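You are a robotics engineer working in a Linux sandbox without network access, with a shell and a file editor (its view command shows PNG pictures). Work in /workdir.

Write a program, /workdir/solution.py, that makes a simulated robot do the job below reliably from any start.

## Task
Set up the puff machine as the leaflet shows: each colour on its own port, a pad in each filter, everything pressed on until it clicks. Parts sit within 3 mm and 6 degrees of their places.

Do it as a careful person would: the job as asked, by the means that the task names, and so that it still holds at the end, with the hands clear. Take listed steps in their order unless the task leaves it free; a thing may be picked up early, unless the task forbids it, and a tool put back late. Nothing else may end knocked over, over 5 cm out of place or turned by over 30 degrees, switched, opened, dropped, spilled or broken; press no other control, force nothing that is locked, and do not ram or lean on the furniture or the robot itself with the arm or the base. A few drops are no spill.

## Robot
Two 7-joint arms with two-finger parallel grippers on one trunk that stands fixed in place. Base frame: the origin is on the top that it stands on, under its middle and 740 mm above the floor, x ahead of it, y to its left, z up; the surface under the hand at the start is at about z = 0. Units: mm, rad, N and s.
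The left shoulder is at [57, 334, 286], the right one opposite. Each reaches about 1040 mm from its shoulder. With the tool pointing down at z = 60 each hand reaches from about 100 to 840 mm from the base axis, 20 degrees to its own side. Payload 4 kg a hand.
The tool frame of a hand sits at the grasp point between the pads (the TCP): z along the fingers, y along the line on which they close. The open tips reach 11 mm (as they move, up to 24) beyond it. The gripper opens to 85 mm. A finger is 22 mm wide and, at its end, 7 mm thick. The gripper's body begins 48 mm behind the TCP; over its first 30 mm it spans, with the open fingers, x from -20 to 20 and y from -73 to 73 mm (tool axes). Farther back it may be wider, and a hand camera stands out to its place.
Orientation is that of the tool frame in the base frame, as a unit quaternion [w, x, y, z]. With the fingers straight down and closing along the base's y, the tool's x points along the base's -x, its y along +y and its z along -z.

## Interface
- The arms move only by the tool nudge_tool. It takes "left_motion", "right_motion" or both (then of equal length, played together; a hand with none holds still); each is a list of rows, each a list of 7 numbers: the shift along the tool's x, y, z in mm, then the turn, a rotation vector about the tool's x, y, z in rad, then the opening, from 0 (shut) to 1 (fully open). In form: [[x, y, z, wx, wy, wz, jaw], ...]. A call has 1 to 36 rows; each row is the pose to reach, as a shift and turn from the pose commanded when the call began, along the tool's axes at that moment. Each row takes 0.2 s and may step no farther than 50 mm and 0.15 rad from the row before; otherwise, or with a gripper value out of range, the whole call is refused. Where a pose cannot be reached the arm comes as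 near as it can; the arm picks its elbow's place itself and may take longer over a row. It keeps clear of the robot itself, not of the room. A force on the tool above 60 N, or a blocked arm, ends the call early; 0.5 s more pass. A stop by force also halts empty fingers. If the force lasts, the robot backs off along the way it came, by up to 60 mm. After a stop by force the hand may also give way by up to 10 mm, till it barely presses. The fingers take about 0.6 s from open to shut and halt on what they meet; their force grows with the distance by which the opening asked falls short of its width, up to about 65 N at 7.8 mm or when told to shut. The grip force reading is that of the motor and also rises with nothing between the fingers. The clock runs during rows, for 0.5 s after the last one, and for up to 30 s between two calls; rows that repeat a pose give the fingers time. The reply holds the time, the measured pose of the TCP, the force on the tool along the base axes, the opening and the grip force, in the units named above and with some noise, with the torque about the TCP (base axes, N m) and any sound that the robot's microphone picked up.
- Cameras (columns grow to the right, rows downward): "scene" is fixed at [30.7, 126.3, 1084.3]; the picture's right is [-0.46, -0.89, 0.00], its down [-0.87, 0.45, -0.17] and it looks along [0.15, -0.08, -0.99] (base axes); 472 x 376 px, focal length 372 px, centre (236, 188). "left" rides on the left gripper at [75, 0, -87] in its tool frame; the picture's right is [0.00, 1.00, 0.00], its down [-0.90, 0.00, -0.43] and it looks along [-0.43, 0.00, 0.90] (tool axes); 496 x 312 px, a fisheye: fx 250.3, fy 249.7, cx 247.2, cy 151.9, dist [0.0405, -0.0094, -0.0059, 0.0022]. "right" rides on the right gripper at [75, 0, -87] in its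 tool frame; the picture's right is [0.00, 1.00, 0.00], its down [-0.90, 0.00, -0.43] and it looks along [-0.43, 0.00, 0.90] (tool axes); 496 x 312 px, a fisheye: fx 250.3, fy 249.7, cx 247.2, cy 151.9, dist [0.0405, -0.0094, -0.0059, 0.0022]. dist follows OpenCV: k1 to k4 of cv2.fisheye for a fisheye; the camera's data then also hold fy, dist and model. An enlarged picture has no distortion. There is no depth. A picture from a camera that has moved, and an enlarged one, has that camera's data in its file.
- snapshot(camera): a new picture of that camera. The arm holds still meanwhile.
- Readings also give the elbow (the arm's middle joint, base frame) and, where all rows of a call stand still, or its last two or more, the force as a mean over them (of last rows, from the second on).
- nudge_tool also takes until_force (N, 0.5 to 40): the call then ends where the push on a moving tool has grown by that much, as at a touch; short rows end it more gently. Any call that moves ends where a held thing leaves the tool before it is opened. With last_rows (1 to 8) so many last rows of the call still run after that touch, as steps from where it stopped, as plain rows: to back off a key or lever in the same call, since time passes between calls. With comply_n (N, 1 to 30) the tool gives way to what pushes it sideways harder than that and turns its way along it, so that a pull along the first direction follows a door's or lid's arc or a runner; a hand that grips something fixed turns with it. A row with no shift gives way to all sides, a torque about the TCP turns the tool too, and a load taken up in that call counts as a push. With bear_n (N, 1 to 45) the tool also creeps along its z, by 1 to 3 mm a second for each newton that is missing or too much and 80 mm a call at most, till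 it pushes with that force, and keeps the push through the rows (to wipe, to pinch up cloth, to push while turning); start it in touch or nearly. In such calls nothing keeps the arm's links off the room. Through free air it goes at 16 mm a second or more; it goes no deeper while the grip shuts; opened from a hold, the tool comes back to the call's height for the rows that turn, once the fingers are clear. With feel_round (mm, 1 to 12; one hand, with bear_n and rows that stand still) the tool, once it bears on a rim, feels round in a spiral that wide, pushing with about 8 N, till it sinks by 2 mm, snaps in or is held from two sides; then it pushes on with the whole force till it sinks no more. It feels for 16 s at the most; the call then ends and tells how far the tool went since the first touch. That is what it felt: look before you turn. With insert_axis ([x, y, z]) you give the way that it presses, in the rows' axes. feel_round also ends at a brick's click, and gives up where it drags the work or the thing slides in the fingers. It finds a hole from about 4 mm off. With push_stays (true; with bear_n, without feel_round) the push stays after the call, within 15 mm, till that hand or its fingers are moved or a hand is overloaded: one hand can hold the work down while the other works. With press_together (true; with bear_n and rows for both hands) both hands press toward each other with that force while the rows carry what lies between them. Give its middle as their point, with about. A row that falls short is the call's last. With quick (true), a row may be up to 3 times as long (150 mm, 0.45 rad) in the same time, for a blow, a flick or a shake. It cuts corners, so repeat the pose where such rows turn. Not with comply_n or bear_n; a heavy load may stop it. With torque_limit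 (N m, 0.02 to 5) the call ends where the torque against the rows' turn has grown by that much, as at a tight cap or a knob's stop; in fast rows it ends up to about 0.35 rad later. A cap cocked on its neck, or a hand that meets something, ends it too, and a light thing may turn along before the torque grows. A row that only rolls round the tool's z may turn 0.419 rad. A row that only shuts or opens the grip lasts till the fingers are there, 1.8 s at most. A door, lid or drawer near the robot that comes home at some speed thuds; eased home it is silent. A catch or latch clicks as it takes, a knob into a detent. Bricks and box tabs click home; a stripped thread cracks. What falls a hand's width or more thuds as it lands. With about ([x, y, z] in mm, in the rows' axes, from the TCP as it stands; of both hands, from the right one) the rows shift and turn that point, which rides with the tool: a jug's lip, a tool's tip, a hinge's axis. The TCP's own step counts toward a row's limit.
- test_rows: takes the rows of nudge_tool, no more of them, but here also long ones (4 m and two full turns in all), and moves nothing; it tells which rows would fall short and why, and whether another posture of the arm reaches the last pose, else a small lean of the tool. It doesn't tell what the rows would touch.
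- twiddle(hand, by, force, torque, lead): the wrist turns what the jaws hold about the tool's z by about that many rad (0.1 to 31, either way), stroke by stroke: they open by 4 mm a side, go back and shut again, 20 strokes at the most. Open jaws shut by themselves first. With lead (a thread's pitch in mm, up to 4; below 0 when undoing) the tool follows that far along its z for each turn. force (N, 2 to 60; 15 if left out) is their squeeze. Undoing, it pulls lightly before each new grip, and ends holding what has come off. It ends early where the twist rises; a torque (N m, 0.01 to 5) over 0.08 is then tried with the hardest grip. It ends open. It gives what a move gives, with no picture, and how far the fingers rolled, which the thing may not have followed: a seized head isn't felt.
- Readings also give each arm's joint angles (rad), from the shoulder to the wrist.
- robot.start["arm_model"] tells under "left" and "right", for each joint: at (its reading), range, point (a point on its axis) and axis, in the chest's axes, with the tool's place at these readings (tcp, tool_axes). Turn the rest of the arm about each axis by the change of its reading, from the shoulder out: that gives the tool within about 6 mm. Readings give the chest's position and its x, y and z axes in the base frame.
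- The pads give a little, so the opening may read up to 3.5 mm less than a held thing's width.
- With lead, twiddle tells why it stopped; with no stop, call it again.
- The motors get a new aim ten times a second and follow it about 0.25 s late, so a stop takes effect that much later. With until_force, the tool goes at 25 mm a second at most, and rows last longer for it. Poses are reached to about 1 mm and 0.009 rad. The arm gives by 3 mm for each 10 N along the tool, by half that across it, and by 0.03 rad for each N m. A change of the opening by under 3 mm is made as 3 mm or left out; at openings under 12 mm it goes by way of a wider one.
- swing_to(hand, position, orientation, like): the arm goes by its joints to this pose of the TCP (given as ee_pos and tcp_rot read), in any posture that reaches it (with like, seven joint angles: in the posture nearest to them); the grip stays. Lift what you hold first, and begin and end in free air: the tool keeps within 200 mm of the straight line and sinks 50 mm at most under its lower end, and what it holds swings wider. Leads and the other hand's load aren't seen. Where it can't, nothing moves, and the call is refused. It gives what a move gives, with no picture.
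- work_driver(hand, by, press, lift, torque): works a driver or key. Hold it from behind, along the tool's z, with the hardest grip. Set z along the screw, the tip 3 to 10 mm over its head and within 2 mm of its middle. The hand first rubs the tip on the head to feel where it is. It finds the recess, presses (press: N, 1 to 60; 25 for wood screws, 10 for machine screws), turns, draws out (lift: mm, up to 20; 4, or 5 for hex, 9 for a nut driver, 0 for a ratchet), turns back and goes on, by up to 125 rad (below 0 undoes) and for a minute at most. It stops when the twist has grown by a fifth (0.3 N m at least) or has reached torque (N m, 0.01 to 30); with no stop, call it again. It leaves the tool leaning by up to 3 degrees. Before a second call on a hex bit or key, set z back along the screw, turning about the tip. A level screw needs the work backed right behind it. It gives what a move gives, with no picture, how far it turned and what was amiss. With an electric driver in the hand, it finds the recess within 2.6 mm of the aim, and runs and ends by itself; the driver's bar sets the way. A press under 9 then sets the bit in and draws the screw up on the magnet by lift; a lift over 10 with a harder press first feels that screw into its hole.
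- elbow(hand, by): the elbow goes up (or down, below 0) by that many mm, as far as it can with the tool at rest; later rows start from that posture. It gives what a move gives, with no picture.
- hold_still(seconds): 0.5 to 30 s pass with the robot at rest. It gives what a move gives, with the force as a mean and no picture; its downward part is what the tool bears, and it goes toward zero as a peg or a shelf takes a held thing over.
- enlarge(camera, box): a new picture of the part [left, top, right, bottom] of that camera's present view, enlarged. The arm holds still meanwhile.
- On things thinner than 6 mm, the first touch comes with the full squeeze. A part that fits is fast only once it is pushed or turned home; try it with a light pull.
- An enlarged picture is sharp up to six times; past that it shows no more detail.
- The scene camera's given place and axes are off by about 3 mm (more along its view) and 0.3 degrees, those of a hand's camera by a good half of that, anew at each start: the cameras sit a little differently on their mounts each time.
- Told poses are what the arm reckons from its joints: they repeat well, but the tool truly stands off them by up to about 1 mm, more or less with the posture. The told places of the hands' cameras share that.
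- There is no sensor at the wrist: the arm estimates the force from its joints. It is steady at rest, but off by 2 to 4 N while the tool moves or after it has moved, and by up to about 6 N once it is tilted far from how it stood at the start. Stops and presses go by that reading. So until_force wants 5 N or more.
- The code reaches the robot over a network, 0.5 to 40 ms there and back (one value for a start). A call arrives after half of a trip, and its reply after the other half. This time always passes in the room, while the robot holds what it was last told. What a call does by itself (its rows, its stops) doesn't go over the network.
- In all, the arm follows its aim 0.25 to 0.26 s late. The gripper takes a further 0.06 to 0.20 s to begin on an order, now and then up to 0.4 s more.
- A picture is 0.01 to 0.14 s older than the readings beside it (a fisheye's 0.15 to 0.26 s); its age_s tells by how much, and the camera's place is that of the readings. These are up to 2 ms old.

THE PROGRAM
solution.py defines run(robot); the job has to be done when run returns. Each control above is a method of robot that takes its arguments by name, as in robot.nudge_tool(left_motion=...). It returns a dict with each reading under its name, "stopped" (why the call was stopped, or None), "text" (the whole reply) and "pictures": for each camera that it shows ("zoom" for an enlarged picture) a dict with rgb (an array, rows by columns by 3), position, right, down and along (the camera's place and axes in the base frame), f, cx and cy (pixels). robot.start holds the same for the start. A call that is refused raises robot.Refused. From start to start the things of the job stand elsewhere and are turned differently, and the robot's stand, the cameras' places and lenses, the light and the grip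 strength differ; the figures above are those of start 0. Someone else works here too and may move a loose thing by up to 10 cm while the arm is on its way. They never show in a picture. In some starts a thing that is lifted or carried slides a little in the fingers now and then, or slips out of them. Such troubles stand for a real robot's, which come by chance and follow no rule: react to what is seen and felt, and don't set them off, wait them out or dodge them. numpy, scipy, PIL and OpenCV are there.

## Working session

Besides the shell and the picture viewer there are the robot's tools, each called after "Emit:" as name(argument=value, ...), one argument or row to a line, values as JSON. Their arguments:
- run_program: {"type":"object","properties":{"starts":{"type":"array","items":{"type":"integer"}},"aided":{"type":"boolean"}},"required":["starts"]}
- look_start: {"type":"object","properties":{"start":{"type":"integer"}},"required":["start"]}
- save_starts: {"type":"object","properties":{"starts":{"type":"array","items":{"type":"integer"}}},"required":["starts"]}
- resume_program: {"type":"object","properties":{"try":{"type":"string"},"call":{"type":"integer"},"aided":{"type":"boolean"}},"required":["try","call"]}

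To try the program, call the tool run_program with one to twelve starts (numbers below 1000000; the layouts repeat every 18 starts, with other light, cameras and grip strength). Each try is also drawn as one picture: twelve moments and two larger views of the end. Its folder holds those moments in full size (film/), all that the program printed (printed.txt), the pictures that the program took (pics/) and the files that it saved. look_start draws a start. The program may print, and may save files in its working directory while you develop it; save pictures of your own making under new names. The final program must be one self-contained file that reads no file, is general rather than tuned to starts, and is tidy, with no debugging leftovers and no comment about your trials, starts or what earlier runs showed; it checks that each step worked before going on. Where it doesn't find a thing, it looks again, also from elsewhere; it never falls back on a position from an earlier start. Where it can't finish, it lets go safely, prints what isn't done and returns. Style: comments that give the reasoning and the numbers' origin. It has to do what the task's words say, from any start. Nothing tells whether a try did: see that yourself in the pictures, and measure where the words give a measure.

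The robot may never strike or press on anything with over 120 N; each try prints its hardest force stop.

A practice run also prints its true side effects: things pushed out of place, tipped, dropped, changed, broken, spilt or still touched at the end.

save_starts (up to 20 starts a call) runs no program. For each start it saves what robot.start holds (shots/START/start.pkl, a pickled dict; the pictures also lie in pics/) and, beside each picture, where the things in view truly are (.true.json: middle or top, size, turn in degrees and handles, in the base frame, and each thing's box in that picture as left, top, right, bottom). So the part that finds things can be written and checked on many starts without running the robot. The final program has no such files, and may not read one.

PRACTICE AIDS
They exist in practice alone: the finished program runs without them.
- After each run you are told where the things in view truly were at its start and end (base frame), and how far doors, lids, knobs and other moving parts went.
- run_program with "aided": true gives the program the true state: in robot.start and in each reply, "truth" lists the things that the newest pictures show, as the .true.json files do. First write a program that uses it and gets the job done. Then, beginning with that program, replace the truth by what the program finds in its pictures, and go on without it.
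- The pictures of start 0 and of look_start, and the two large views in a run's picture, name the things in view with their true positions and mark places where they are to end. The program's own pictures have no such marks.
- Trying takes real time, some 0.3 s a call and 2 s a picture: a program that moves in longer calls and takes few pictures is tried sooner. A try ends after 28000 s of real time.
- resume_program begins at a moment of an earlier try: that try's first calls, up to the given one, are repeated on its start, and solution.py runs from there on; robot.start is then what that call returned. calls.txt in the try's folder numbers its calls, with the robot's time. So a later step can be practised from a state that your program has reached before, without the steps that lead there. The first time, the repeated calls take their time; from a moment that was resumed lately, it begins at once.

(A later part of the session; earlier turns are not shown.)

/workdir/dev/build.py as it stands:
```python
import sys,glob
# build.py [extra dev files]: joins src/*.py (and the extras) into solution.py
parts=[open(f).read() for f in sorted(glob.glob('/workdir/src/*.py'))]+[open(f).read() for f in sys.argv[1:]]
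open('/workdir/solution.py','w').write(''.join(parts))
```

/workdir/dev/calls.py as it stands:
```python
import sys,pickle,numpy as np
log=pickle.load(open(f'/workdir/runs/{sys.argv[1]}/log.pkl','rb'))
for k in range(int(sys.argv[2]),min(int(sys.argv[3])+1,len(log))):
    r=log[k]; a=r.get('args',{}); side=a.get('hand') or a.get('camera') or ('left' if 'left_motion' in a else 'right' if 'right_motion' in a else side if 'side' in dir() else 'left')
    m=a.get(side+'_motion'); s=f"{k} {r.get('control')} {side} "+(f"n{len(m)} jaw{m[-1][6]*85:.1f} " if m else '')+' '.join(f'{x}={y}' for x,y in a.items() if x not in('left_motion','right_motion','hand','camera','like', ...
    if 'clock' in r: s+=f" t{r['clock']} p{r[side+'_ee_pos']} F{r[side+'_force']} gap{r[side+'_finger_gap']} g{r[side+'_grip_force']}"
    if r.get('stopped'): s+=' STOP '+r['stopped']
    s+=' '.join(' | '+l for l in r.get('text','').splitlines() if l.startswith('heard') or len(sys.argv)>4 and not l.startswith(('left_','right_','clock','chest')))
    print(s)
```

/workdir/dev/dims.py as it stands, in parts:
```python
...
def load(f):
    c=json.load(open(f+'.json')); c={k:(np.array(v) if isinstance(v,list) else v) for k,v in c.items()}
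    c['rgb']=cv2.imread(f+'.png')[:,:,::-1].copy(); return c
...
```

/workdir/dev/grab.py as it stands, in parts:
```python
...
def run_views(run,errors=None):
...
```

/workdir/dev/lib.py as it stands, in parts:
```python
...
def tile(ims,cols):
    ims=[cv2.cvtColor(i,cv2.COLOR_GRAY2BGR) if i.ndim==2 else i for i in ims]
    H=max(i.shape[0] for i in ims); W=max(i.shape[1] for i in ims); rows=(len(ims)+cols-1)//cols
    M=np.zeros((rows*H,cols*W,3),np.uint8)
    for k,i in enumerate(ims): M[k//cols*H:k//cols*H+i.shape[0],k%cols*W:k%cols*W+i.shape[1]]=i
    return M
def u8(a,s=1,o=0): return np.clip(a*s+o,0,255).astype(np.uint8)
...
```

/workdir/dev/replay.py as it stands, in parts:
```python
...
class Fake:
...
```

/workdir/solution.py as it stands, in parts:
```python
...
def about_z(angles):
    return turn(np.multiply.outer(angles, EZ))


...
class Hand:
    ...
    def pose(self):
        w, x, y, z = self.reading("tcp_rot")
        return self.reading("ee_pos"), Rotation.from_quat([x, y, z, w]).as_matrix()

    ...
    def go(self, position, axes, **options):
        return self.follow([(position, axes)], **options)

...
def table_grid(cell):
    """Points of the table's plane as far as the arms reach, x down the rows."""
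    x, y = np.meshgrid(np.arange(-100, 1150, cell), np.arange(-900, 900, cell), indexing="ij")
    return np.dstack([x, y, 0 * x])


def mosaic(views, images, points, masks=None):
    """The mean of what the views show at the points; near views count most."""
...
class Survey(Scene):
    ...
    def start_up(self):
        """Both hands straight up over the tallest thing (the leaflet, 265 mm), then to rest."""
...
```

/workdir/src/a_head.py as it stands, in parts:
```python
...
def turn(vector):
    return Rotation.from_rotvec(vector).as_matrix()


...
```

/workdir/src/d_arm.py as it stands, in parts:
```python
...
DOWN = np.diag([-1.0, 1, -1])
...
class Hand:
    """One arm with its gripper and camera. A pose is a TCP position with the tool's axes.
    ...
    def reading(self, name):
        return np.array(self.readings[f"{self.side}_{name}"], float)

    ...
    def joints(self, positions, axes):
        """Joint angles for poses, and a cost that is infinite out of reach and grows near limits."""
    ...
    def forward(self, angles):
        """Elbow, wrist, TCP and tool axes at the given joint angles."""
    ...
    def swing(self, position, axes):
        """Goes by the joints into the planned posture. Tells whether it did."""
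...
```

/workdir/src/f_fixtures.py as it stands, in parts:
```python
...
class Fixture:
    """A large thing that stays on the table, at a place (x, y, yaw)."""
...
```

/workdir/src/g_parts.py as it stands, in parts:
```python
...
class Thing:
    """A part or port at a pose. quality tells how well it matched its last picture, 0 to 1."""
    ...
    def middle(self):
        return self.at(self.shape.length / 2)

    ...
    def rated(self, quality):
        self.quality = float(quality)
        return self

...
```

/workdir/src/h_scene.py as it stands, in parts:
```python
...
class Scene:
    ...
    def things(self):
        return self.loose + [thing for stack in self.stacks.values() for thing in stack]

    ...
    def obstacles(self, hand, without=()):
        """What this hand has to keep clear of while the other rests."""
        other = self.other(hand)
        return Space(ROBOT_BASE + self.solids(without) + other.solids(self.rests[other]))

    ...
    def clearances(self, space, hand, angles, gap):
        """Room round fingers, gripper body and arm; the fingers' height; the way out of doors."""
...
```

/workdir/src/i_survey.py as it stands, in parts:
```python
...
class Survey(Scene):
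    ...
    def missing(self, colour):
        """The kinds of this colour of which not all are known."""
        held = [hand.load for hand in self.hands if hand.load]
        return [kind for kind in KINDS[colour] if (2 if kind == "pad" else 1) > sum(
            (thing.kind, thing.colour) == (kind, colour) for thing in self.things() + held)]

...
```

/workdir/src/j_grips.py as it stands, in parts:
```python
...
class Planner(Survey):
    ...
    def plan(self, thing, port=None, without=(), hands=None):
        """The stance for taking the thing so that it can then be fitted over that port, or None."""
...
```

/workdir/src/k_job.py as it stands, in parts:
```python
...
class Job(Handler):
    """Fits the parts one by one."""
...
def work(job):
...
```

View /tmp/a.png

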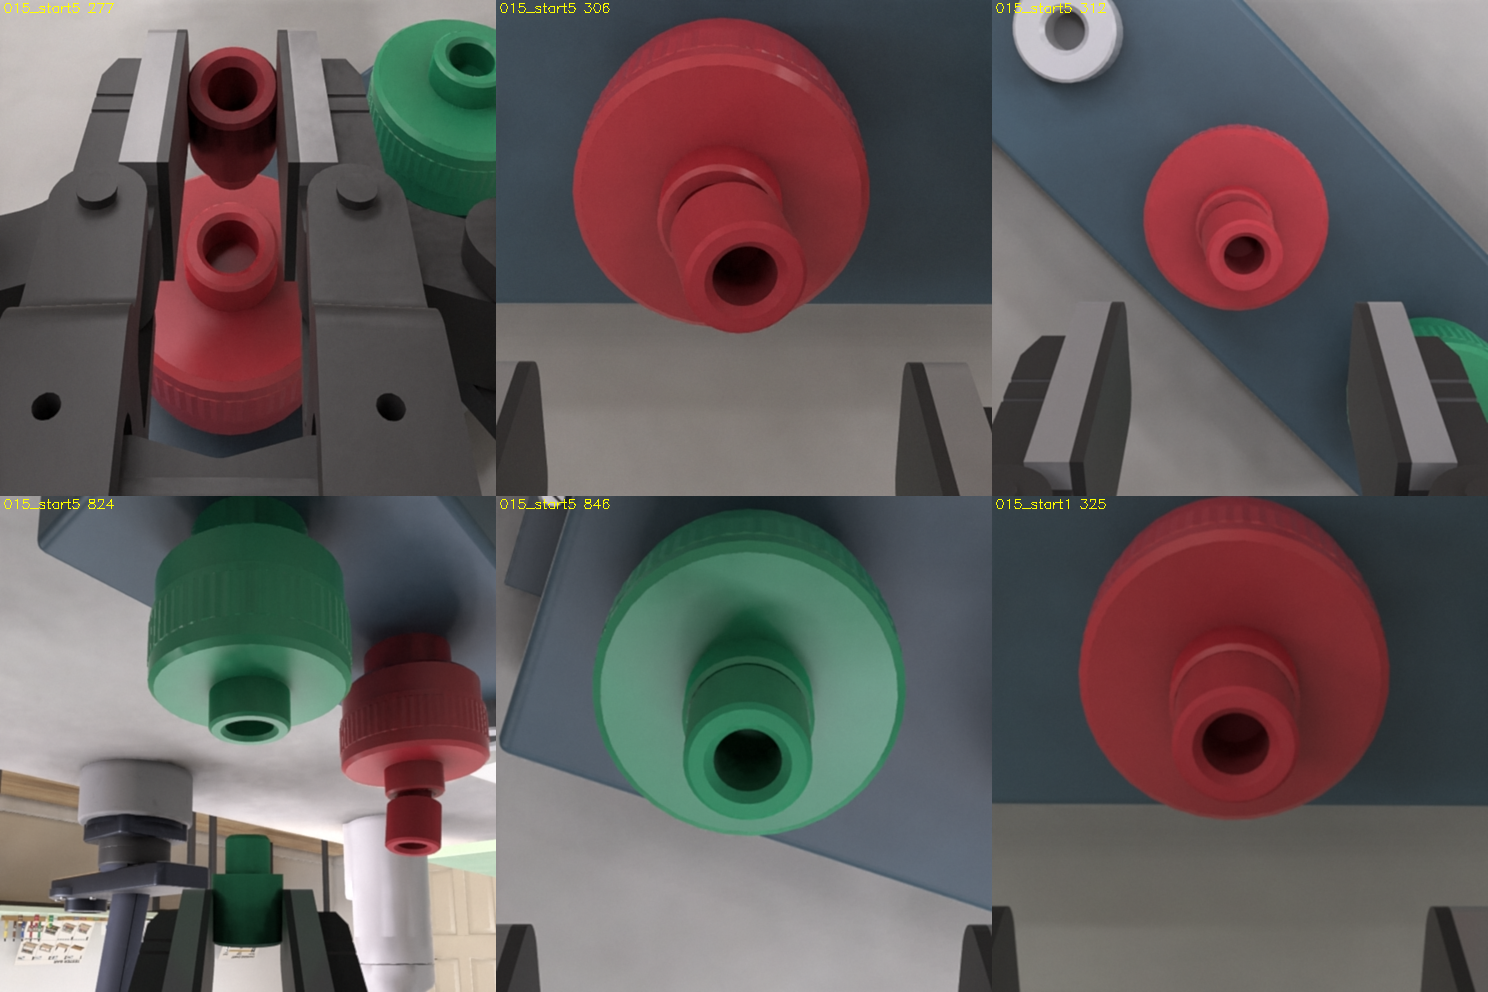

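```bash
cd /workdir; cat dev/replay.py dev/lib.py dev/grab.py; head -c 1200 runs/015_start1/printed.txt; python dev/calls.py 015_start1 241 280 | cut -c1-200
```

```text
# offline replay of a logged run: exec after lib
import os
class Diverged(Exception): pass
class Fake:
    class Refused(Exception): pass
    def __init__(s,run,stop=None):
        s.dir=f'/workdir/runs/{run}'; s.log=pickle.load(open(s.dir+'/log.pkl','rb')); s.k=0; s.stop=stop
        files=sorted(f for f in glob.glob(s.dir+'/pics/*.png') if not os.path.basename(f).startswith('000'))
        files.sort(key=lambda f:int(os.path.basename(f).split('_')[0]))
        s.files={}; 
        for k,r in enumerate(s.log[1:],1):
            if r.get('control') in('snapshot','enlarge') and 'refused' not in r: s.files[k]=files.pop(0)
        s.start=s.log[0]
    def reply(s,k):
        r=dict(s.log[k])
        if k in s.files:
            r['pictures']={n:{**p,'rgb':cv2.imread(s.files[k])[:,:,::-1].copy()} for n,p in r['pictures'].items()}
        return r
    def __getattr__(s,n):
        def f(**a):
            s.k+=1
            if s.k>=len(s.log) or (s.stop and s.k>s.stop) or s.log[s.k]['control']!=n: raise Diverged(f'{s.k} {n}')
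            if 'refused' in s.log[s.k]: raise s.Refused(s.log[s.k]['refused'])
            return s.reply(s.k)
        return f
def truth_all(fake):
    T={}
    for r in fake.log:
        for t in r.get('truth',[]): T[(t['name'],tuple(np.round(t['centre'])))]=t
    return list(T.values())
import sys,json,glob,pickle,time
sys.path.insert(0,'/workdir/dev')
for f in sorted(glob.glob('/workdir/src/*.py')): exec(compile(open(f).read(),f,'exec'))
np.set_printoptions(precision=2,suppress=True,linewidth=170)
def tile(ims,cols):
    ims=[cv2.cvtColor(i,cv2.COLOR_GRAY2BGR) if i.ndim==2 else i for i in ims]
    H=max(i.shape[0] for i in ims); W=max(i.shape[1] for i in ims); rows=(len(ims)+cols-1)//cols
    M=np.zeros((rows*H,cols*W,3),np.uint8)
    for k,i in enumerate(ims): M[k//cols*H:k//cols*H+i.shape[0],k%cols*W:k%cols*W+i.shape[1]]=i
    return M
def u8(a,s=1,o=0): return np.clip(a*s+o,0,255).astype(np.uint8)
def pano(run):
    out,truth=pickle.load(open(glob.glob(f'/workdir/runs/{run}/out.pkl')[0],'rb')); rd={}
    hands={s:Hand(None,rd,s) for s in ('left','right')}; views=[]
    for side,pic,st in out:
        rd.update(st); h=hands[side]; o=hands['left' if side=='right' else 'right']
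        views.append(View(pic,h,h.solids_in_own_view()+o.solids()+ROBOT_BASE))
    return views,truth,hands
def loadpic(f):
    c=json.load(open(f+'.json')); c={k:(np.array(v) if isinstance(v,list) else v) for k,v in c.items()}
    c['rgb']=cv2.imread(f+'.png')[:,:,::-1].copy(); return c
def cast_of(views):
    px=np.vstack([v.picture['rgb'][(v.free>0)&(v.picture['rgb'].min(2)>40)][::7] for v in views]).astype(float); return np.median(px/px.mean(1,keepdims=True),0)
def wb(views):
    for h in {v.hand for v in views}:
        vs=[v for v in views if v.hand is h]; h.colour_cast=cast_of(vs)
        for v in vs: v.balance(h.colour_cast)
def start_views(s):
    d=pickle.load(open(f'/workdir/shots/{s}/start.pkl','rb')); hands={k:Hand(None,d,k) for k in ('left','right')}; views=[]
    for k,h in hands.items():
        o=hands['left' if k=='right' else 'right']; views.append(View(d['pictures'][k],h,h.solids_in_own_view()+o.solids()+ROBOT_BASE))
    T={}
    for f in glob.glob(f'/workdir/shots/{s}/pics/*.true.json'):
        for t in json.load(open(f))['things']: T[(t['name'],tuple(t['centre']))]=t
    return views,list(T.values()),hands
def overlay(view,things,blockers=None,sc=1):
    im=view.picture['rgb'][:,:,::-1].copy(); im=u8(255*(im/255.)**0.75)
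    for th in things:
        P,M,s,sure,outer=find_edges(th,view,0.7,blockers or Space(ROBOT_BASE[:1]))
        for u,w,o,d in zip(view.project(P),sure,outer,s):
            cv2.circle(im,(int(u[0]),int(u[1])),1,((0,255,255) if o else (255,255,0)) if w>0.5 and abs(d)<0.4 else (255,0,255),-1)
    return im
# rebuilds Views of a logged run without replaying the program: views(run) -> {call: View}
exec(open('/workdir/dev/lib.py').read()); exec(open('/workdir/dev/replay.py').read())
import re,ast
def run_views(run,errors=None):
    fake=Fake(run); rd=dict(fake.log[0]); hands={s:Hand(None,rd,s) for s in('left','right')}
    if errors is None:
        line=open(fake.dir+'/trace.txt').readline(); errors=ast.literal_eval(re.search(r'\[\[.*?\]\]',line).group(0))
    for h,e in zip(hands.values(),errors): h.camera_error=np.array(e)
    V={}
    for k,r in enumerate(fake.log):
        rd.update({a:b for a,b in r.items() if a!='pictures'})
        if k in fake.files:
            h=hands[r['args']['camera']]; o=hands['left' if h.side=='right' else 'right']
            pic=list(fake.reply(k)['pictures'].values())[0]
            v=View(pic,h,h.solids_in_own_view()+o.solids()+ROBOT_BASE); v.truth=r.get('truth',[]); v.pose=h.pose; v.gap=h.gap; V[k]=v
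    for h in hands.values():
        vs=[v for v in V.values() if v.hand is h]; Survey.balance(h,[v for v in vs if v.fisheye is not None][:4])
        for v in vs: v.balance(h.colour_cast)
    return V,fake
def thing_of(t):
    n=t['name']; kind={'filter cup':'cup','filter cover':'cover','filter pad':'pad'}.get(n.replace('red ','').replace('green ',''),n.replace('red ','').replace('green ',''))
    if kind not in SHAPES: return None
    col=n.split()[0] if n.split()[0] in('red','green') else 'white'
    return Thing(kind,col,np.array(t['centre'])-SHAPES[kind].length/2*EZ)
REFUSED swing_to it found no way there; nothing moved
cover over the green port: the fingers shut to 0.0 mm on the green cover
REFUSED swing_to it found no way there; nothing moved
cover over the green port: the green cover is no longer where it was
[254..270] search ('cover', 'green')
cover over the green port: the left hand has no clear way to [  87. -508.  110.]
cover over the green port: the left hand has no clear way to [  87. -508.  110.]
cover over the green port: the left hand has no clear way to [  87. -508.  110.]
cover over the green port: the left hand has no clear way to [  87. -508.  110.]
cover over the green port: the left hand has no clear way to [  87. -508.  110.]
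cover over the green port: the left hand has no clear way to [  87. -508.  110.]
cover over the green port: the left hand has no clear way to [  87. -508.  110.]
cover over the green port: the left hand has no clear way to [  87. -508.  110.]
NOT DONE: cover over the green port
seal over the red port: the red seal is no longer where it was
[284..291] search ('seal', 'red')
NOT DONE: seal over the green port
   stop: 342 stopped in row 1 (right hand): it sank and bears again, or is held from two sides; t241 enlarge left 
242 nudge_tool left n1 jaw68.5  t388.2 p[156.0, -445.9, 105.3] F[0.1, 0.8, 1.2] gap68.8 g0.0
243 nudge_tool left n2 jaw68.5 until_force=10.0 t391.5 p[156.6, -445.5, 34.0] F[-0.5, 1.1, -1.1] gap68.8 g0.0
244 nudge_tool left n1 jaw68.5 until_force=10.0 t392.3 p[157.4, -445.9, 26.3] F[0.0, 0.5, 0.0] gap68.8 g0.0
245 nudge_tool left n1 jaw0.0  t393.6 p[157.6, -445.7, 26.5] F[0.0, 1.5, 0.8] gap0.0 g38.8
246 nudge_tool left n1 jaw68.5  t394.9 p[157.7, -445.7, 26.7] F[0.1, 1.4, 0.8] gap68.8 g0.0
247 nudge_tool left n4 jaw68.5  t396.2 p[158.0, -445.6, 87.2] F[-1.1, 2.5, -0.8] gap68.8 g0.1
248 nudge_tool left n1 jaw68.5  t397.3 p[158.3, -445.6, 86.8] F[-1.0, 2.4, -0.7] gap68.8 g0.1
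249 nudge_tool left n1 jaw68.5  t398.6 p[156.6, -445.3, 111.4] F[0.1, 2.0, -1.1] gap68.8 g0.1
250 swing_to left 
251 hold_still left  t399.6 p[156.8, -445.4, 111.6] F[-0.1, 1.7, -1.3] gap68.8 g0.0
252 enlarge left 
253 nudge_tool left n4 jaw68.5  t402.5 p[157.2, -445.6, 142.5] F[0.7, 1.6, -0.7] gap68.8 g0.1
254 nudge_tool right n1 jaw85.0  t403.6 p[266.8, -394.7, 399.8] F[2.9, -2.9, -1.1] gap85.1 g0.0
255 nudge_tool left n1 jaw85.0  t404.8 p[156.8, -445.7, 142.7] F[1.8, 1.4, -2.5] gap84.7 g0.1
256 nudge_tool left n17 jaw85.0  t409.1 p[440.2, 140.7, 273.3] F[0.2, 0.9, -2.4] gap84.7 g0.0
257 swing_to left  t411.9 p[441.2, 139.7, 273.7] F[-1.1, 0.3, -1.7] gap84.7 g0.0
258 hold_still left  t412.9 p[441.1, 139.9, 273.5] F[-1.1, 0.3, -1.7] gap84.7 g0.2
259 snapshot left 
260 nudge_tool left n8 jaw85.0  t416.1 p[120.8, 129.1, 275.9] F[0.8, 0.1, -0.7] gap84.7 g0.0
261 hold_still left  t417.1 p[120.8, 129.1, 275.7] F[0.8, 0.1, -0.7] gap84.7 g0.1
262 snapshot left 
263 nudge_tool left n8 jaw85.0  t419.7 p[273.1, 330.3, 400.6] F[-1.5, 1.1, -0.4] gap84.7 g0.1
264 nudge_tool right n6 jaw85.0  t421.5 p[431.0, -482.4, 273.2] F[0.0, 0.3, -0.3] gap85.1 g0.0
265 hold_still right  t422.5 p[430.8, -482.0, 273.7] F[0.4, 0.6, 0.1] gap85.1 g0.0
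266 snapshot right 
267 nudge_tool right n7 jaw85.0  t424.8 p[171.8, -473.7, 266.8] F[0.7, 0.3, 1.1] gap85.1 g0.1
268 hold_still right  t425.8 p[172.1, -473.6, 266.7] F[0.7, 0.9, 0.6] gap85.1 g0.0
269 enlarge right 
270 nudge_tool left n1 jaw68.5  t431.5 p[273.4, 330.3, 400.6] F[-0.9, 0.3, -0.8] gap68.8 g0.0
271 nudge_tool right n8 jaw85.0  t433.6 p[265.2, -394.0, 401.4] F[0.0, 0.5, -0.2] gap85.1 g0.1
272 nudge_tool left n1 jaw68.5  t434.7 p[273.4, 330.3, 400.6] F[-0.9, 0.2, -0.7] gap68.8 g0.1
273 nudge_tool left n1 jaw68.5  t435.8 p[273.4, 330.3, 400.6] F[-0.9, 0.3, -0.7] gap68.8 g0.1
274 nudge_tool left n1 jaw68.5  t436.9 p[273.4, 330.3, 400.6] F[-0.9, 0.2, -0.8] gap68.8 g0.0
275 nudge_tool left n1 jaw68.5  t438.1 p[273.4, 330.3, 400.6] F[-0.9, 0.2, -0.8] gap68.8 g0.0
276 nudge_tool left n1 jaw68.5  t439.2 p[273.4, 330.3, 400.6] F[-0.9, 0.3, -0.7] gap68.8 g0.1
277 nudge_tool left n1 jaw68.5  t440.2 p[273.4, 330.3, 400.6] F[-0.9, 0.3, -0.7] gap68.8 g0.1
278 nudge_tool left n1 jaw68.5  t441.3 p[273.4, 330.3, 400.6] F[-0.9, 0.2, -0.7] gap68.8 g0.0
279 nudge_tool left n1 jaw35.0  t443.2 p[273.4, 330.3, 400.5] F[-0.9, 0.2, -0.7] gap34.8 g0.1
280 nudge_tool left n10 jaw35.0  t446.5 p[376.2, 91.7, 114.6] F[-2.8, 1.2, -1.0] gap34.8 g0.0
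```

```bash
cd /workdir; head -c 900 runs/015_start2/printed.txt; grep -n "step" runs/015_start2/trace.txt | head; python - <<'E'
import pickle
log=pickle.load(open('/workdir/runs/015_start2/log.pkl','rb'))
k=next(k for k,r in enumerate(log) if r.get('stopped') and 'block' in r['stopped'])
print(k, log[k]['stopped'])
for r in log[k-4:k+2]:
    if 'clock' in r: print(r['control'],[a for a in r['args']], r['right_ee_pos'], r['right_joint angles'], r['right_elbow'])
E
head -c 700 runs/015_start3/printed.txt; head -30 runs/015_start3/trace.txt | cut -c1-200
```

```text
pad over the green port: the pad does not sit at its place
pad over the green port: the fingers shut to 36.4 mm on the pad
pad over the green port: the pad is no longer where it was
[264..271] search ('pad', 'white')
   stop: 318 stopped in row 17 (right hand): the arm was blocked (upper arm on something outside); the commanded pose is now the measured one
cover over the green port: the right hand was stopped on its way: stopped in row 17 (right hand): the arm was blocked (upper arm on something outside); the commanded pose is now the measured one
   stop: 320 stopped in row 2 (right hand): the arm was blocked (upper arm on something outside); the commanded pose is now the measured one
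cover over the green port: the right hand was stopped on its way: stopped in row 2 (right hand): the arm was blocked (upper arm on something outside); the commanded pose is now the measured one
   stop: 3220:[118..152] step ('cup', 'red') True t 258.8
28:[152..189] step ('cup', 'green') True t 301.1
35:[189..209] step ('pad', 'red') True t 327.4
53:[209..292] step ('pad', 'green') True t 458.7
61:[292..317] step ('cover', 'red') True t 495.5
62:[317..337] step ('cover', 'green') False t 516.3
63:[337..348] step ('seal', 'red') False t 527.2
64:[348..368] step ('flow tube', 'white') False t 543.4
318 stopped in row 17 (right hand): the arm was blocked (upper arm on something outside); the commanded pose is now the measured one
nudge_tool ['right_motion'] [539.2, 35.6, 178.9] [1.377, 0.791, 0.869, 1.503, -0.175, 0.768, -0.932] [126.0, -35.0, 578.1]
hold_still ['seconds'] [539.2, 35.7, 178.9] [1.377, 0.792, 0.871, 1.503, -0.175, 0.77, -0.934] [126.1, -34.0, 577.9]
nudge_tool ['left_motion'] [539.1, 35.7, 178.9] [1.377, 0.792, 0.871, 1.503, -0.175, 0.77, -0.934] [126.1, -34.0, 577.9]
nudge_tool ['right_motion'] [346.1, -311.3, 378.0] [0.953, -0.133, 0.665, 1.735, 0.197, 1.506, 0.911] [35.9, -376.1, 703.0]
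nudge_tool ['left_motion'] [346.1, -311.3, 378.0] [0.951, -0.133, 0.665, 1.735, 0.197, 1.504, 0.911] [35.9, -376.1, 703.0]
pad over the green port: the fingers shut to 35.7 mm on the pad
pad over the green port: the pad is no longer where it was
[206..208] search ('pad', 'white')
pad over the green port: the pad is not to be seen
[208..208] search ('pad', 'white')
pad over the green port: the pad is not to be seen
[208..208] search ('pad', 'white')
pad over the green port: the pad is not to be seen
[208..208] search ('pad', 'white')
pad over the green port: the pad is not to be seen
[208..208] search ('pad', 'white')
pad over the green port: the pad is not to be seen
[208..208] search ('pad', 'white')
pad over the green port: the pad is not to be seen
[208..208] search ('pad', 'white')
pad over the green port: tcams [[1.8179, -0.2856, 1.6063, 0.0022, -0.0009, -0.0013], [0.6969, -1.1308, -2.657, -0.0021, 0.002, -0.0012]] ['machine', 'leaflet', 'block', 'block'] {'red': [316.1, -8.2, 42.0], 'green': [316.0, 77
   green e-cigarette q0.71 tilt 0/0 d[1.7, -0.7, -0.0]
   red e-cigarette q0.57 tilt 0/0 d[0.8, -0.0, 0.0]
   flow tube q0.64 tilt 1/0 d[1.5, -0.6, 0.0]
   red cover q0.77 tilt 0/0 d[0.0, -0.5, -0.5]
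   red cup q0.81 tilt 0/0 d[0.0, -0.3, -0.5]
   pad q0.72 tilt 0/0 d[-0.2, -0.3, 0.0]
   red seal q0.87 tilt 90/90 d[1.3, -0.6, 0.4]
   green cover q0.88 tilt 0/0 d[2.0, -0.6, -0.5]
   green cup q0.80 tilt 34/34 d[1.6, -0.7, 0.1]
   green seal q0.87 tilt 90/90 d[1.0, -0.1, -0.6]
   pad q0.68 tilt 0/0 d[1.0, -0.8, -0.0]
  [113] seen red cup q0.85 tilt 0/0 d[0.3, -0.8, -0.5]
  [108] took red cup right slant 0.0 lean 0 gap 49.3 open 66 cost 1.3 foot [-0.4  0.  30.4]
  [122] load slant -1.0 foot [-0.1  0.3 31.3] gap 49.3 red cup q0.83 tilt 1/1 d[-0.2, -0.6, -1.4]
  [119] aim lean 1 socket-port [-0.8  0.1]
  [125] press 17.9:0(0,-1) 8.1:1(-1,-2) 7.8:5(-2,-3) 7.2:10(-2,-3) 6.7:13(-3,-3) 4.3:10(-3,-3) 4.1:15(-4,-4) 3.9:17(-4,-5) 3.6:21(-5,-5) 3.1:26(-4,-7) 2.6:28(-5,-8) -1.3:26(-4,-8)*
  [124] touch at [-0.3 -0.1  8.1] 
  [138] inspect red cup q0.84 tilt 1/1 d[0.1, -0.2, -0.0] [-0.8 -0.3  0.2] [315.0, -8.0, 59.0]
[108..140] step ('cup', 'red') True t 234.7
  [145] seen green cup q0.83 tilt 34/34 d[1.5, -0.7, 0.1]
  [140] took green cup left slant -30.2 lean 5 gap 49.7 open 66 cost 2.6 foot [14.1  0.  30.3]
  [154] load slant -30.3 foot [14.5 -1.6 31.6] gap 49.7 green cup q0.80 tilt 0/0 d[1.4, -0.4, 0.3]
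  [151] aim lean 30 socket-port [ 0.6 -0.1]
  [157] press 17.2:0(-0,-0) 6.2:-6(-0,-2) 6.3:-1(-1,-1) 6.3:5(-1,-1) 5.8:9(-2,-0) 5.3:12(-2,0) 4.7:16(-2,1) 4.3:20(-3,1) 3.7:24(-3,1) -0.3:18(-3,1)*
  [156] touch at [0.4 0.3 6.2] 
  [168] inspect green cup q0.86 tilt 1/0 d[1.6, -0.4, -0.2] [ 0.8 -0.  -0. ] [315.0, 78.0, 59.0]
[140..170] step ('cup', 'green') True t 271.6
  [174] seen pad q0.83 tilt 0/0 d[1.2, -0.5, 0.0]
  [170] took pad left slant -0.1 lean 0 gap 39.9 open 56 cost 2.5 foot [ 0.2  0.  29.5]
```

```bash
cd /workdir; grep -l "'elbow'" -r dev/*.py | head; cat > dev/ik1.py <<'E'
exec(open('/workdir/dev/lib.py').read())
def jac(h,q):
    e,w,p,R=h.forward(q); J=np.zeros((6,7))
    for i in range(7):
        d=np.zeros(7); d[i]=1e-5; _,_,p2,R2=h.forward(q+d); J[:3,i]=(p2-p)/1e-5/1000; J[3:,i]=Rotation.from_matrix(R2@R.T).as_rotvec()/1e-5
    return J,p,R
def sim(h,q,poses,W=np.ones(7)):
    for P,A in poses:
        for _ in range(6):
            J,p,R=jac(h,q); e=np.r_[(P-p)/1000,Rotation.from_matrix(A@R.T).as_rotvec()]
            e*=min(1,0.04/max(np.abs(e).max(),1e-9))
            q=q+W*(J.T@np.linalg.solve(J*W@J.T+1e-6*np.eye(6),e))
    return q
out=[]
for run in ('015_start2','015_start3'):
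    log=pickle.load(open(f'/workdir/runs/{run}/log.pkl','rb')); last=log[0]
    for k,r in enumerate(log[1:],1):
        if 'clock' not in r: continue
        for side in('left','right'):
            m=r['args'].get(side+'_motion')
            if m and len(m)>6 and not r['stopped'] and len(out)<40:
                h=Hand(None,last,side); q0=h.reading('joint angles')*h.signs; _,_,p,R=h.forward(q0)
                poses=[(p+R@row[:3],R@turn(row[3:6])) for row in np.array(m)]
                q=sim(h,q0,poses); q1=np.array(r[side+'_joint angles'])*h.signs
                print(run,k,side,len(m),'q3',q0[2].round(2),'->',q1[2].round(2),'pred',q[2].round(2),' dq7',(q1-q0)[6].round(2),'err',(q-q1).round(2)); out.append(1)
        last=r
E
python dev/ik1.py
```

```text
015_start2 3 right 9 q3 0.84 -> 0.66 pred 0.68  dq7 1.02 err [-0.01 -0.    0.02  0.    0.   -0.01  0.  ]
015_start2 6 left 8 q3 -0.53 -> -0.37 pred -0.37  dq7 -0.92 err [-0.    0.    0.   -0.   -0.   -0.01  0.  ]
015_start2 9 left 11 q3 0.14 -> 0.0 pred -0.0  dq7 0.86 err [ 0.   -0.01 -0.    0.02 -0.   -0.01 -0.01]
015_start2 12 left 14 q3 0.0 -> 0.12 pred 0.15  dq7 -1.56 err [-0.02  0.01  0.03 -0.01 -0.01  0.    0.01]
015_start2 15 left 14 q3 0.12 -> 0.23 pred 0.26  dq7 -1.54 err [-0.02  0.01  0.03 -0.01 -0.01  0.    0.  ]
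015_start2 18 left 14 q3 0.23 -> 0.44 pred 0.39  dq7 -1.54 err [ 0.05  0.   -0.06 -0.    0.01 -0.   -0.01]
015_start2 21 left 27 q3 0.44 -> 0.56 pred 0.57  dq7 3.13 err [-0.02  0.    0.01 -0.01  0.01  0.01 -0.01]
015_start2 24 right 11 q3 -0.1 -> 0.06 pred 0.06  dq7 -0.82 err [-0.01 -0.    0.01  0.    0.    0.   -0.  ]
015_start2 27 right 14 q3 0.06 -> -0.06 pred -0.09  dq7 1.55 err [ 0.02  0.   -0.03 -0.    0.01 -0.   -0.01]
015_start2 30 right 14 q3 -0.06 -> -0.19 pred -0.21  dq7 1.55 err [ 0.02  0.   -0.02 -0.   -0.   -0.   -0.  ]
015_start2 33 right 14 q3 -0.19 -> -0.38 pred -0.34  dq7 1.55 err [-0.04  0.01  0.04 -0.01 -0.    0.    0.  ]
015_start2 36 right 8 q3 -0.38 -> -0.31 pred -0.27  dq7 -0.11 err [-0.02 -0.01  0.04  0.02 -0.03 -0.02  0.01]
015_start2 42 right 10 q3 -0.21 -> 0.02 pred 0.02  dq7 -0.85 err [-0.   -0.01  0.    0.02 -0.   -0.01  0.  ]
015_start2 45 right 14 q3 0.01 -> 0.35 pred 0.36  dq7 -1.38 err [-0.   -0.01  0.01  0.01 -0.    0.    0.01]
015_start2 51 right 10 q3 0.43 -> 0.64 pred 0.64  dq7 -0.95 err [-0.   -0.   -0.    0.    0.01  0.   -0.  ]
015_start2 57 right 13 q3 0.01 -> -0.23 pred -0.27  dq7 0.88 err [ 0.04  0.01 -0.04 -0.01 -0.01  0.   -0.  ]
015_start2 58 left 12 q3 0.02 -> -0.28 pred -0.28  dq7 0.63 err [ 0.   -0.01  0.    0.02 -0.   -0.01 -0.  ]
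015_start2 64 left 10 q3 -0.18 -> 0.08 pred 0.07  dq7 -0.83 err [ 0.    0.01 -0.01 -0.01  0.01  0.01 -0.01]
015_start2 67 left 14 q3 0.08 -> 0.45 pred 0.45  dq7 -1.33 err [ 0.    0.01 -0.   -0.    0.   -0.01  0.  ]
015_start2 73 left 10 q3 0.57 -> 0.8 pred 0.8  dq7 -0.94 err [ 0.    0.01 -0.   -0.01 -0.   -0.    0.  ]
015_start2 79 left 27 q3 0.01 -> -0.21 pred -0.22  dq7 3.55 err [ 0.01 -0.   -0.    0.   -0.    0.    0.  ]
015_start2 81 right 11 q3 -0.23 -> 0.19 pred 0.21  dq7 -0.18 err [-0.02 -0.01  0.03  0.02 -0.   -0.01  0.01]
015_start2 84 right 28 q3 0.19 -> -0.51 pred -0.51  dq7 2.04 err [-0.    0.03 -0.   -0.03  0.01  0.01  0.  ]
015_start2 89 right 17 q3 -0.01 -> 0.32 pred 0.33  dq7 -1.59 err [-0.01 -0.    0.01  0.   -0.01  0.01  0.01]
015_start2 92 right 9 q3 0.32 -> 0.57 pred 0.56  dq7 -0.47 err [-0.01 -0.01 -0.01  0.02  0.02 -0.01 -0.01]
015_start2 99 right 12 q3 0.02 -> 0.28 pred 0.27  dq7 -1.01 err [-0.   -0.01 -0.01  0.01  0.01  0.   -0.  ]
015_start2 102 right 9 q3 0.28 -> 0.23 pred 0.21  dq7 -0.02 err [ 0.01 -0.   -0.02  0.    0.01 -0.    0.  ]
015_start2 105 right 14 q3 0.23 -> 0.04 pred 0.02  dq7 0.66 err [ 0.01  0.01 -0.02  0.    0.   -0.01  0.  ]
015_start2 106 left 13 q3 -0.16 -> -0.48 pred -0.5  dq7 0.44 err [ 0.01 -0.01 -0.02  0.02  0.02  0.   -0.01]
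015_start2 112 left 10 q3 -0.47 -> -0.57 pred -0.53  dq7 -1.07 err [-0.03 -0.    0.04  0.01 -0.01 -0.    0.02]
015_start2 115 left 16 q3 -0.57 -> -0.2 pred -0.23  dq7 0.15 err [ 0.    0.01 -0.03 -0.03  0.03  0.02 -0.02]
015_start2 153 left 12 q3 -0.15 -> -0.04 pred -0.03  dq7 0.87 err [-0.03 -0.    0.01  0.01  0.   -0.01 -0.02]
015_start2 154 right 15 q3 0.04 -> 0.23 pred 0.25  dq7 -0.9 err [-0.01  0.    0.02 -0.   -0.02  0.01  0.01]
015_start2 190 right 11 q3 0.24 -> 0.32 pred 0.31  dq7 0.56 err [ 0.01 -0.   -0.02  0.01  0.01 -0.01 -0.01]
015_start2 199 right 11 q3 0.32 -> 0.01 pred 0.0  dq7 0.4 err [ 0.01  0.01 -0.01 -0.01  0.   -0.    0.01]
015_start2 210 right 13 q3 -0.0 -> -0.16 pred -0.17  dq7 -0.22 err [ 0.02  0.01 -0.01 -0.01 -0.    0.    0.01]
015_start2 211 left 17 q3 -0.05 -> 0.05 pred 0.01  dq7 -1.51 err [ 0.01  0.01 -0.03 -0.01  0.03  0.01 -0.01]
015_start2 234 left 15 q3 0.12 -> 0.04 pred 0.04  dq7 2.07 err [-0.01 -0.    0.01 -0.   -0.    0.   -0.01]
015_start2 235 right 14 q3 -0.16 -> -0.07 pred -0.05  dq7 0.45 err [-0.01 -0.    0.02  0.01 -0.01 -0.01  0.01]
015_start2 261 right 12 q3 -0.05 -> -0.09 pred -0.08  dq7 0.89 err [-0.   -0.    0.01  0.01 -0.01 -0.01  0.  ]
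```

```bash
cd /workdir; cat > dev/state.py <<'E'
# state(run, call): the Job as it was at that call (needs the same program as the run's), cached as a pickle of records
exec(open('/workdir/dev/grab.py').read())
def state(run,call):
    f=f'/tmp/state_{run}_{call}.pkl'; fake=Fake(run,stop=call); job=Job(fake)
    if not os.path.exists(f):
        try: work(job)
        except Diverged as e: print('stopped',e)
        th=lambda t:(t.kind,t.colour,t.foot,t.axis,t.quality)
        pickle.dump(dict(fix=[(x.kind,x.place,x.size) for x in job.fixtures],loose=[th(t) for t in job.loose],stacks={c:[th(t) for t in s] for c,s in job.stacks.items()},indoors=job.indoors,axes=job.table_axes,rests=list(job.rests.values()),readings=dict(job.hands[0].readings),cams=[(h.camera_error,h.colour_cast) for h in job.hands]),open(f,'wb'))
    d=pickle.load(open(f,'rb')); job=Job(Fake(run)); mk=lambda t:Thing(*t[:4]).rated(t[4])
    for k,p,s in d['fix']: x=Fixture(k,p); x.size=s; job.fixtures.append(x)
    job.loose=[mk(t) for t in d['loose']]; job.stacks={c:[mk(t) for t in s] for c,s in d['stacks'].items()}; job.indoors=d['indoors']; job.table_axes=d['axes']
    job.rests=dict(zip(job.hands,d['rests'])); job.hands[0].readings.update(d['readings'])
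    for h,(e,c) in zip(job.hands,d['cams']): h.camera_error,h.colour_cast=e,c
    return job
E
cat > /tmp/t.py <<'E'
exec(open('/workdir/dev/state.py').read())
for call in (236,270):
    job=state('015_start1',call); th=[t for t in job.loose if str(t)=='green cover'][0]; print(th.middle, (np.array(job.indoors)@job.table_axes).min(0),(np.array(job.indoors)@job.table_axes).max(0))
    for h in job.hands:
        for port in ('green',None):
            s=job.plan(th,port,hands=[h])
            if s:
                a=h.joints(s.position,s.axes); print(h.side,port,round(s.cost,1),'hold',round(s.hold.cost,1),s.hold.part.axis,'z',s.axes[:,2],a,np.array(job.clearances(job.obstacles(h,[th]),h,a[0],60)))
            else: print(h.side,None)
job=state('015_start3',208); print([(str(t),t.middle.round(),round(t.quality,2)) for t in job.things() if t.colour=='white'], job.missing('white'),[h.load for h in job.hands])
E
python /tmp/t.py 2>&1 | tail -30; sed -n 30,52p runs/015_start2/trace.txt | cut -c1-200; python -c "
import pickle
d=pickle.load(open('/workdir/shots/0/start.pkl','rb'))
for j in d['arm_model']['right']['joints'] if 'joints' in d['arm_model']['right'] else d['arm_model']['right']: print(j)"
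```

```text
stopped 237 nudge_tool
[ 155.24 -446.68   14.49] [-490.88 -717.55] [384.99  60.  ]
left green 2.3 hold 1.6 [ 0.5   0.   -0.87] z [-0.32 -0.38 -0.87] (array([-1.28,  1.24,  0.  ,  0.75, -0.55,  0.92,  1.28]), array(0.)) [30.   19.96 47.05  4.45  0.  ]
left None 2.0 hold 1.6 [ 0.5   0.   -0.87] z [-0.32 -0.38 -0.87] (array([-1.28,  1.24,  0.  ,  0.75, -0.55,  0.92,  1.28]), array(0.)) [30.   19.96 47.05  4.45  0.  ]
right green 4.8 hold 1.6 [-0.5   0.   -0.87] z [-0.43  0.25 -0.87] (array([-0.7 ,  0.7 ,  0.  ,  2.34, -0.15,  0.62, -0.03]), array(0.4)) [30.   19.57 58.    4.45 82.38]
right None 4.6 hold 1.6 [-0.5   0.   -0.87] z [-0.43  0.25 -0.87] (array([-0.7 ,  0.7 ,  0.  ,  2.34, -0.15,  0.62, -0.03]), array(0.4)) [30.   19.57 58.    4.45 82.38]
cover over the green port: the fingers shut to 0.0 mm on the green cover
cover over the green port: the green cover is no longer where it was
stopped 271 nudge_tool
[  83.18 -512.77   14.49] [-557.49 -717.55] [384.99  60.  ]
left green 3.6 hold 1.9 [ 0.71  0.   -0.71] z [-0.45 -0.54 -0.71] (array([-1.32,  1.33,  0.  ,  0.7 , -0.91,  0.82,  1.49]), array(0.)) [30.   18.27 33.19  4.18  0.  ]
left None 3.0 hold 1.9 [ 0.71  0.   -0.71] z [-0.45 -0.54 -0.71] (array([-1.32,  1.33,  0.  ,  0.7 , -0.91,  0.82,  1.49]), array(0.)) [30.   18.27 33.19  4.18  0.  ]
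right green 3.9 hold 1.6 [-0.5   0.   -0.87] z [-0.48  0.13 -0.87] (array([-0.91,  0.7 ,  0.  ,  2.4 , -0.6 ,  0.56, -0.05]), array(0.82)) [30.   37.96 58.    4.45 44.49]
right None 3.7 hold 1.9 [-0.71  0.   -0.71] z [-0.7   0.06 -0.71] (array([-0.68,  0.87,  0.  ,  2.28, -0.6 ,  0.78,  0.  ]), array(0.13)) [30.   12.75 58.    4.18 35.55]
pad over the green port: the fingers shut to 35.7 mm on the pad
pad over the green port: the pad is no longer where it was
pad over the green port: the pad is not to be seen
pad over the green port: the pad is not to be seen
pad over the green port: the pad is not to be seen
pad over the green port: the pad is not to be seen
pad over the green port: the pad is not to be seen
pad over the green port: the pad is not to be seen
pad over the green port: the pad is not to be seen
pad over the green port: the pad is not to be seen
NOT DONE: pad over the green port
stopped 209 nudge_tool
[('flow tube', array([ 339., -410.,   58.]), 0.64), ('pad', array([316.,  -8.,  75.]), 0.0), ('white port', array([316., -84.,  49.]), 0.0)] ['pad'] [None, None]
  [189] took pad right slant 0.1 lean 0 gap 40.0 open 56 cost 2.9 foot [ 0.   0.  29.5]
  [202] load slant 0.0 foot [-0.5 -0.5 29.4] gap 40.0 pad q0.91 tilt 0/0 d[-1.6, -0.6, 0.2]
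  [199] aim lean 0 socket-port [-0.5  0.3]
  [204] touch at [-0.2  0.3 -0.1] 
  [207] inspect pad q0.95 tilt 0/0 d[-1.3, 0.0, -19.0] [-0.4  0.8 -0. ] [542.0, 34.0, 161.0]
[189..209] step ('pad', 'red') True t 327.4
  [214] seen pad q0.80 tilt 0/0 d[-0.8, -1.2, -0.0]
  [209] took pad left slant 14.9 lean 15 gap 36.7 open 56 cost 4.0 foot [-10.2   0.   30.4]
  [223] load slant -3.6 foot [-7.5  1.1 32.9] gap 36.7 pad q0.49 tilt 18/0 d[86.4, -0.2, -2.9]
  [226] load slant -3.6 foot [-7.2  1.5 33.2] gap 36.7 pad q0.42 tilt 0/0 d[86.1, -0.7, -1.2]
  [220] aim lean 4 socket-port [ 0.8 -0.6]
  [228] touch at [-0.2  0.2 -2. ] 
  [238] seen pad q0.82 tilt 16/0 d[86.9, 5.2, 3.8]
  [242] seen pad q0.72 tilt 0/0 d[83.2, 3.9, -14.0]
  [246] seen pad q0.67 tilt 0/0 d[82.7, 3.3, -14.0]
  [256] seen pad q0.73 tilt 19/0 d[81.3, 4.4, -11.3]
  [260] seen pad q0.79 tilt 7/0 d[66.4, 6.1, 0.2]
  [276] seen pad q0.80 tilt 0/0 d[-0.7, -0.7, 0.0]
  [271] took pad left slant 14.9 lean 15 gap 39.6 open 56 cost 3.8 foot [-10.7   0.   30. ]
  [285] load slant 15.0 foot [-10.5   1.2  30. ] gap 39.6 pad q0.89 tilt 0/0 d[0.2, -1.4, -0.5]
  [282] aim lean 15 socket-port [ 1.  -0.5]
  [287] touch at [ 0.9  0.3 -0. ] 
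  [290] inspect pad q0.94 tilt 0/0 d[-0.5, -1.2, -0.4] [ 1.7 -0.7 -0.4] [627.0, 34.0, 95.0]
at
range
point
axis
slides
tcp
tool_axes
```

```bash
cd /workdir; cat > /tmp/t.py <<'E'
exec(open('/workdir/dev/grab.py').read())
ims=[]
for run in ('015_start2','011_start13','015_start1','015_start5','013_start6','013_start8'):
    try: V,f=run_views(run,[[0]*6]*2)
    except Exception as e: print(run,e); continue
    vs=[v for v in V.values() if v.fisheye is not None][:8]
    g=table_grid(4)
    im=np.dstack([mosaic(vs,[v.rgb[...,c] for v in vs],g) for c in (2,1,0)])[::-1,::-1]
    ims.append(u8(im))
cv2.imwrite('/tmp/a.png',tile(ims,3))
E
python /tmp/t.py; cp solution.py /tmp/sol_bak.py; cat > dev/x_elbow.py <<'E'

def run(robot):
    import time
    job=Job(robot); job.start_up()
    for h in job.hands:
        for roll in (1.8,-2.5,-1.5,2.2):
            p,a=h.pose; h.go(p+(30,-20*h.outward,-20),a@about_z(roll*h.outward*-1))
            q=h.reading('joint angles')*h.signs; t=h.readings['clock']; p,a=h.pose
            r=h.call('elbow',hand=h.side,by=200)
            print(h.side,q[2].round(2),'->',(h.reading('joint angles')*h.signs)[2].round(2),'dt',round(h.readings['clock']-t,1),(h.pose[0]-p).round(1),r['stopped'],r['text'].splitlines()[0][:150])
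E
python dev/build.py dev/x_elbow.py
```

```text
011_start13 [Errno 2] No such file or directory: '/workdir/runs/011_start13/log.pkl'
```

View /tmp/a.png

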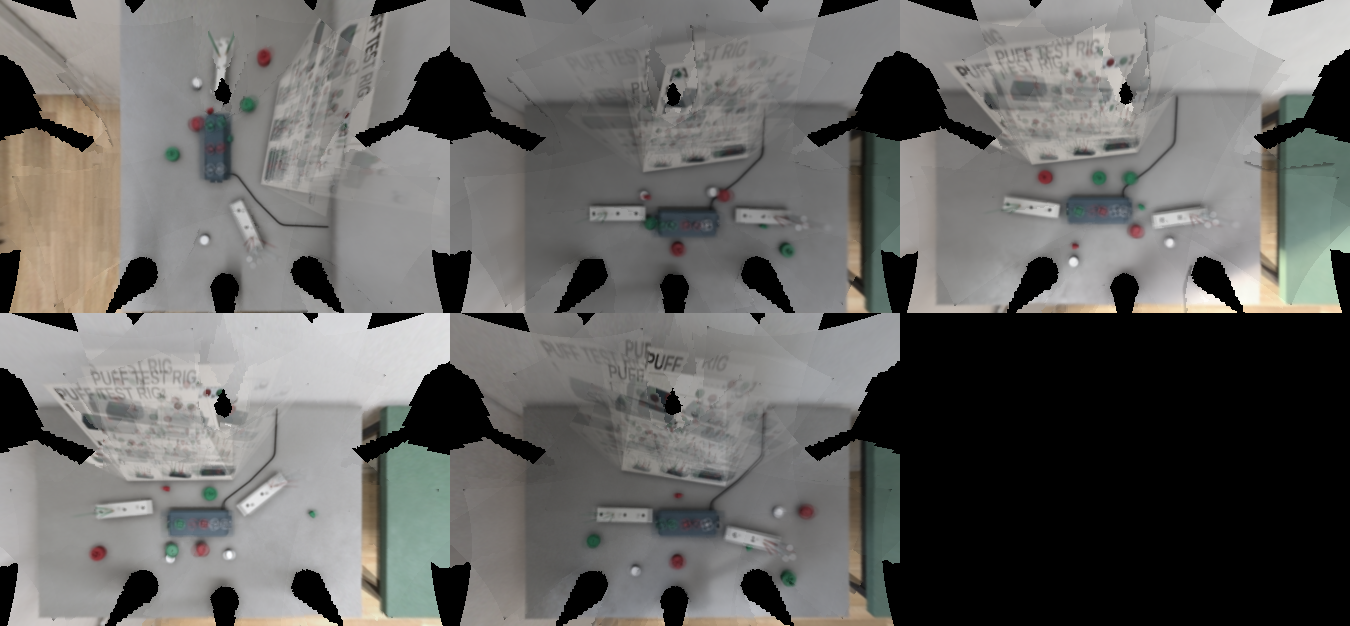

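Emit:
run_program(
  starts=[0],
  aided=true,
)

```text
start 0: the program ran to its end; ended at 63 s after 24 calls; force stops 0; side effects: none; picture: runs/016_start0/film.png
truly, at the start (base frame, mm): filter pad middle [234.0, 426.0, 7.0], turned 8.0 degrees; filter pad middle [345.0, -349.0, 7.0], turned 5.0 degrees; green filter cup middle [369.0, 257.0, 15.0], turned 35.0 degrees; green filter cover middle [146.0, -19.0, 15.0], turned -99.0 degrees; green seal middle [419.0, -344.0, 10.0], turned 125.0 degrees; green e-cigarette middle [336.0, 433.0, 56.0], turned -87.0 degrees; red filter cup middle [214.0, -291.0, 15.0], turned 24.0 degrees; red filter cover middle [155.0, 64.0, 15.0], turned -119.0 degrees; red seal middle [396.0, 390.0, 9.0], turned -121.0 degrees; red e-cigarette middle [407.0, -179.0, 56.0], turned -94.0 degrees; flow tube middle [404.0, -223.0, 58.0], turned -94.0 degrees; puff machine leaflet middle [631.0, 219.0, 133.0], turned -86.0 degrees; parts block middle [410.0, -134.0, 12.0], turned -94.0 degrees; parts block middle [338.0, 388.0, 12.0], turned -87.0 degrees
truly, at the end (base frame, mm): filter pad middle [234.0, 426.0, 7.0], turned 8.0 degrees; filter pad middle [345.0, -349.0, 7.0], turned 5.0 degrees; green filter cup middle [369.0, 257.0, 15.0], turned 35.0 degrees; green filter cover middle [146.0, -19.0, 15.0], turned -99.0 degrees; green seal middle [419.0, -344.0, 10.0], turned 125.0 degrees; green e-cigarette middle [336.0, 433.0, 56.0], turned -87.0 degrees; red filter cup middle [214.0, -291.0, 15.0], turned 24.0 degrees; red filter cover middle [155.0, 64.0, 15.0], turned -119.0 degrees; red seal middle [396.0, 390.0, 9.0], turned -121.0 degrees; red e-cigarette middle [407.0, -179.0, 56.0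], turned -94.0 degrees; flow tube middle [404.0, -223.0, 58.0], turned -94.0 degrees; parts block middle [410.0, -134.0, 12.0], turned -94.0 degrees; puff machine leaflet middle [631.0, 219.0, 133.0], turned -86.0 degrees; parts block middle [338.0, 388.0, 12.0], turned -87.0 degrees
left -0.17 -> -0.17 dt 0.8 [-0.2  0.   0.3] None clock: 20.4
left -0.01 -> -0.01 dt 0.9 [-0.1  0.   0. ] None clock: 26.0
left 1.1 -> 1.29 dt 1.7 [ 0.1  0.3 -0.3] None clock: 34.0
left 1.94 -> 1.94 dt 0.9 [-0.2 -0.1  0.1] None clock: 39.2
right 0.01 -> 0.01 dt 0.8 [0. 0. 0.] None clock: 44.3
right -0.16 -> -0.16 dt 0.8 [-0.4  0.  -0.1] None clock: 49.9
right -1.1 -> -1.3 dt 1.7 [-0.2 -0.2  0. ] None clock: 57.4
right -1.92 -> -1.92 dt 0.9 [-0.1 -0.1  0.1] None clock: 62.6
```

```bash
cd /workdir; cat > dev/x_elbow.py <<'E'

def run(robot):
    import time
    job=Job(robot); job.start_up()
    h=job.hands[1]
    def dev(): return np.linalg.norm(h.reading('elbow')-h.forward(h.joints(*h.pose)[0])[0]).round()
    for P in ((330,-330,400),(400,-150,250),(500,-50,200),(260,-330,400)):
        h.go(np.array(P,float),about_z(-1.57)@DOWN); h.swing(*h.pose)
        for roll in (0.5,-1,-1.5,2.2):
            p,a=h.pose; h.go(p,a@about_z(roll))
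            d=dev(); t=h.readings['clock']; p,a=h.pose; z=h.reading('elbow')[2]
            r=h.call('elbow',hand=h.side,by=200)
            print(P[0],d,'->',dev(),'dz',(h.reading('elbow')[2]-z).round(1),'dt',round(h.readings['clock']-t,1),(h.pose[0]-p).round(1))
    print(r['text'][-400:])
E
python dev/build.py dev/x_elbow.py
```

```text
(no output)
```

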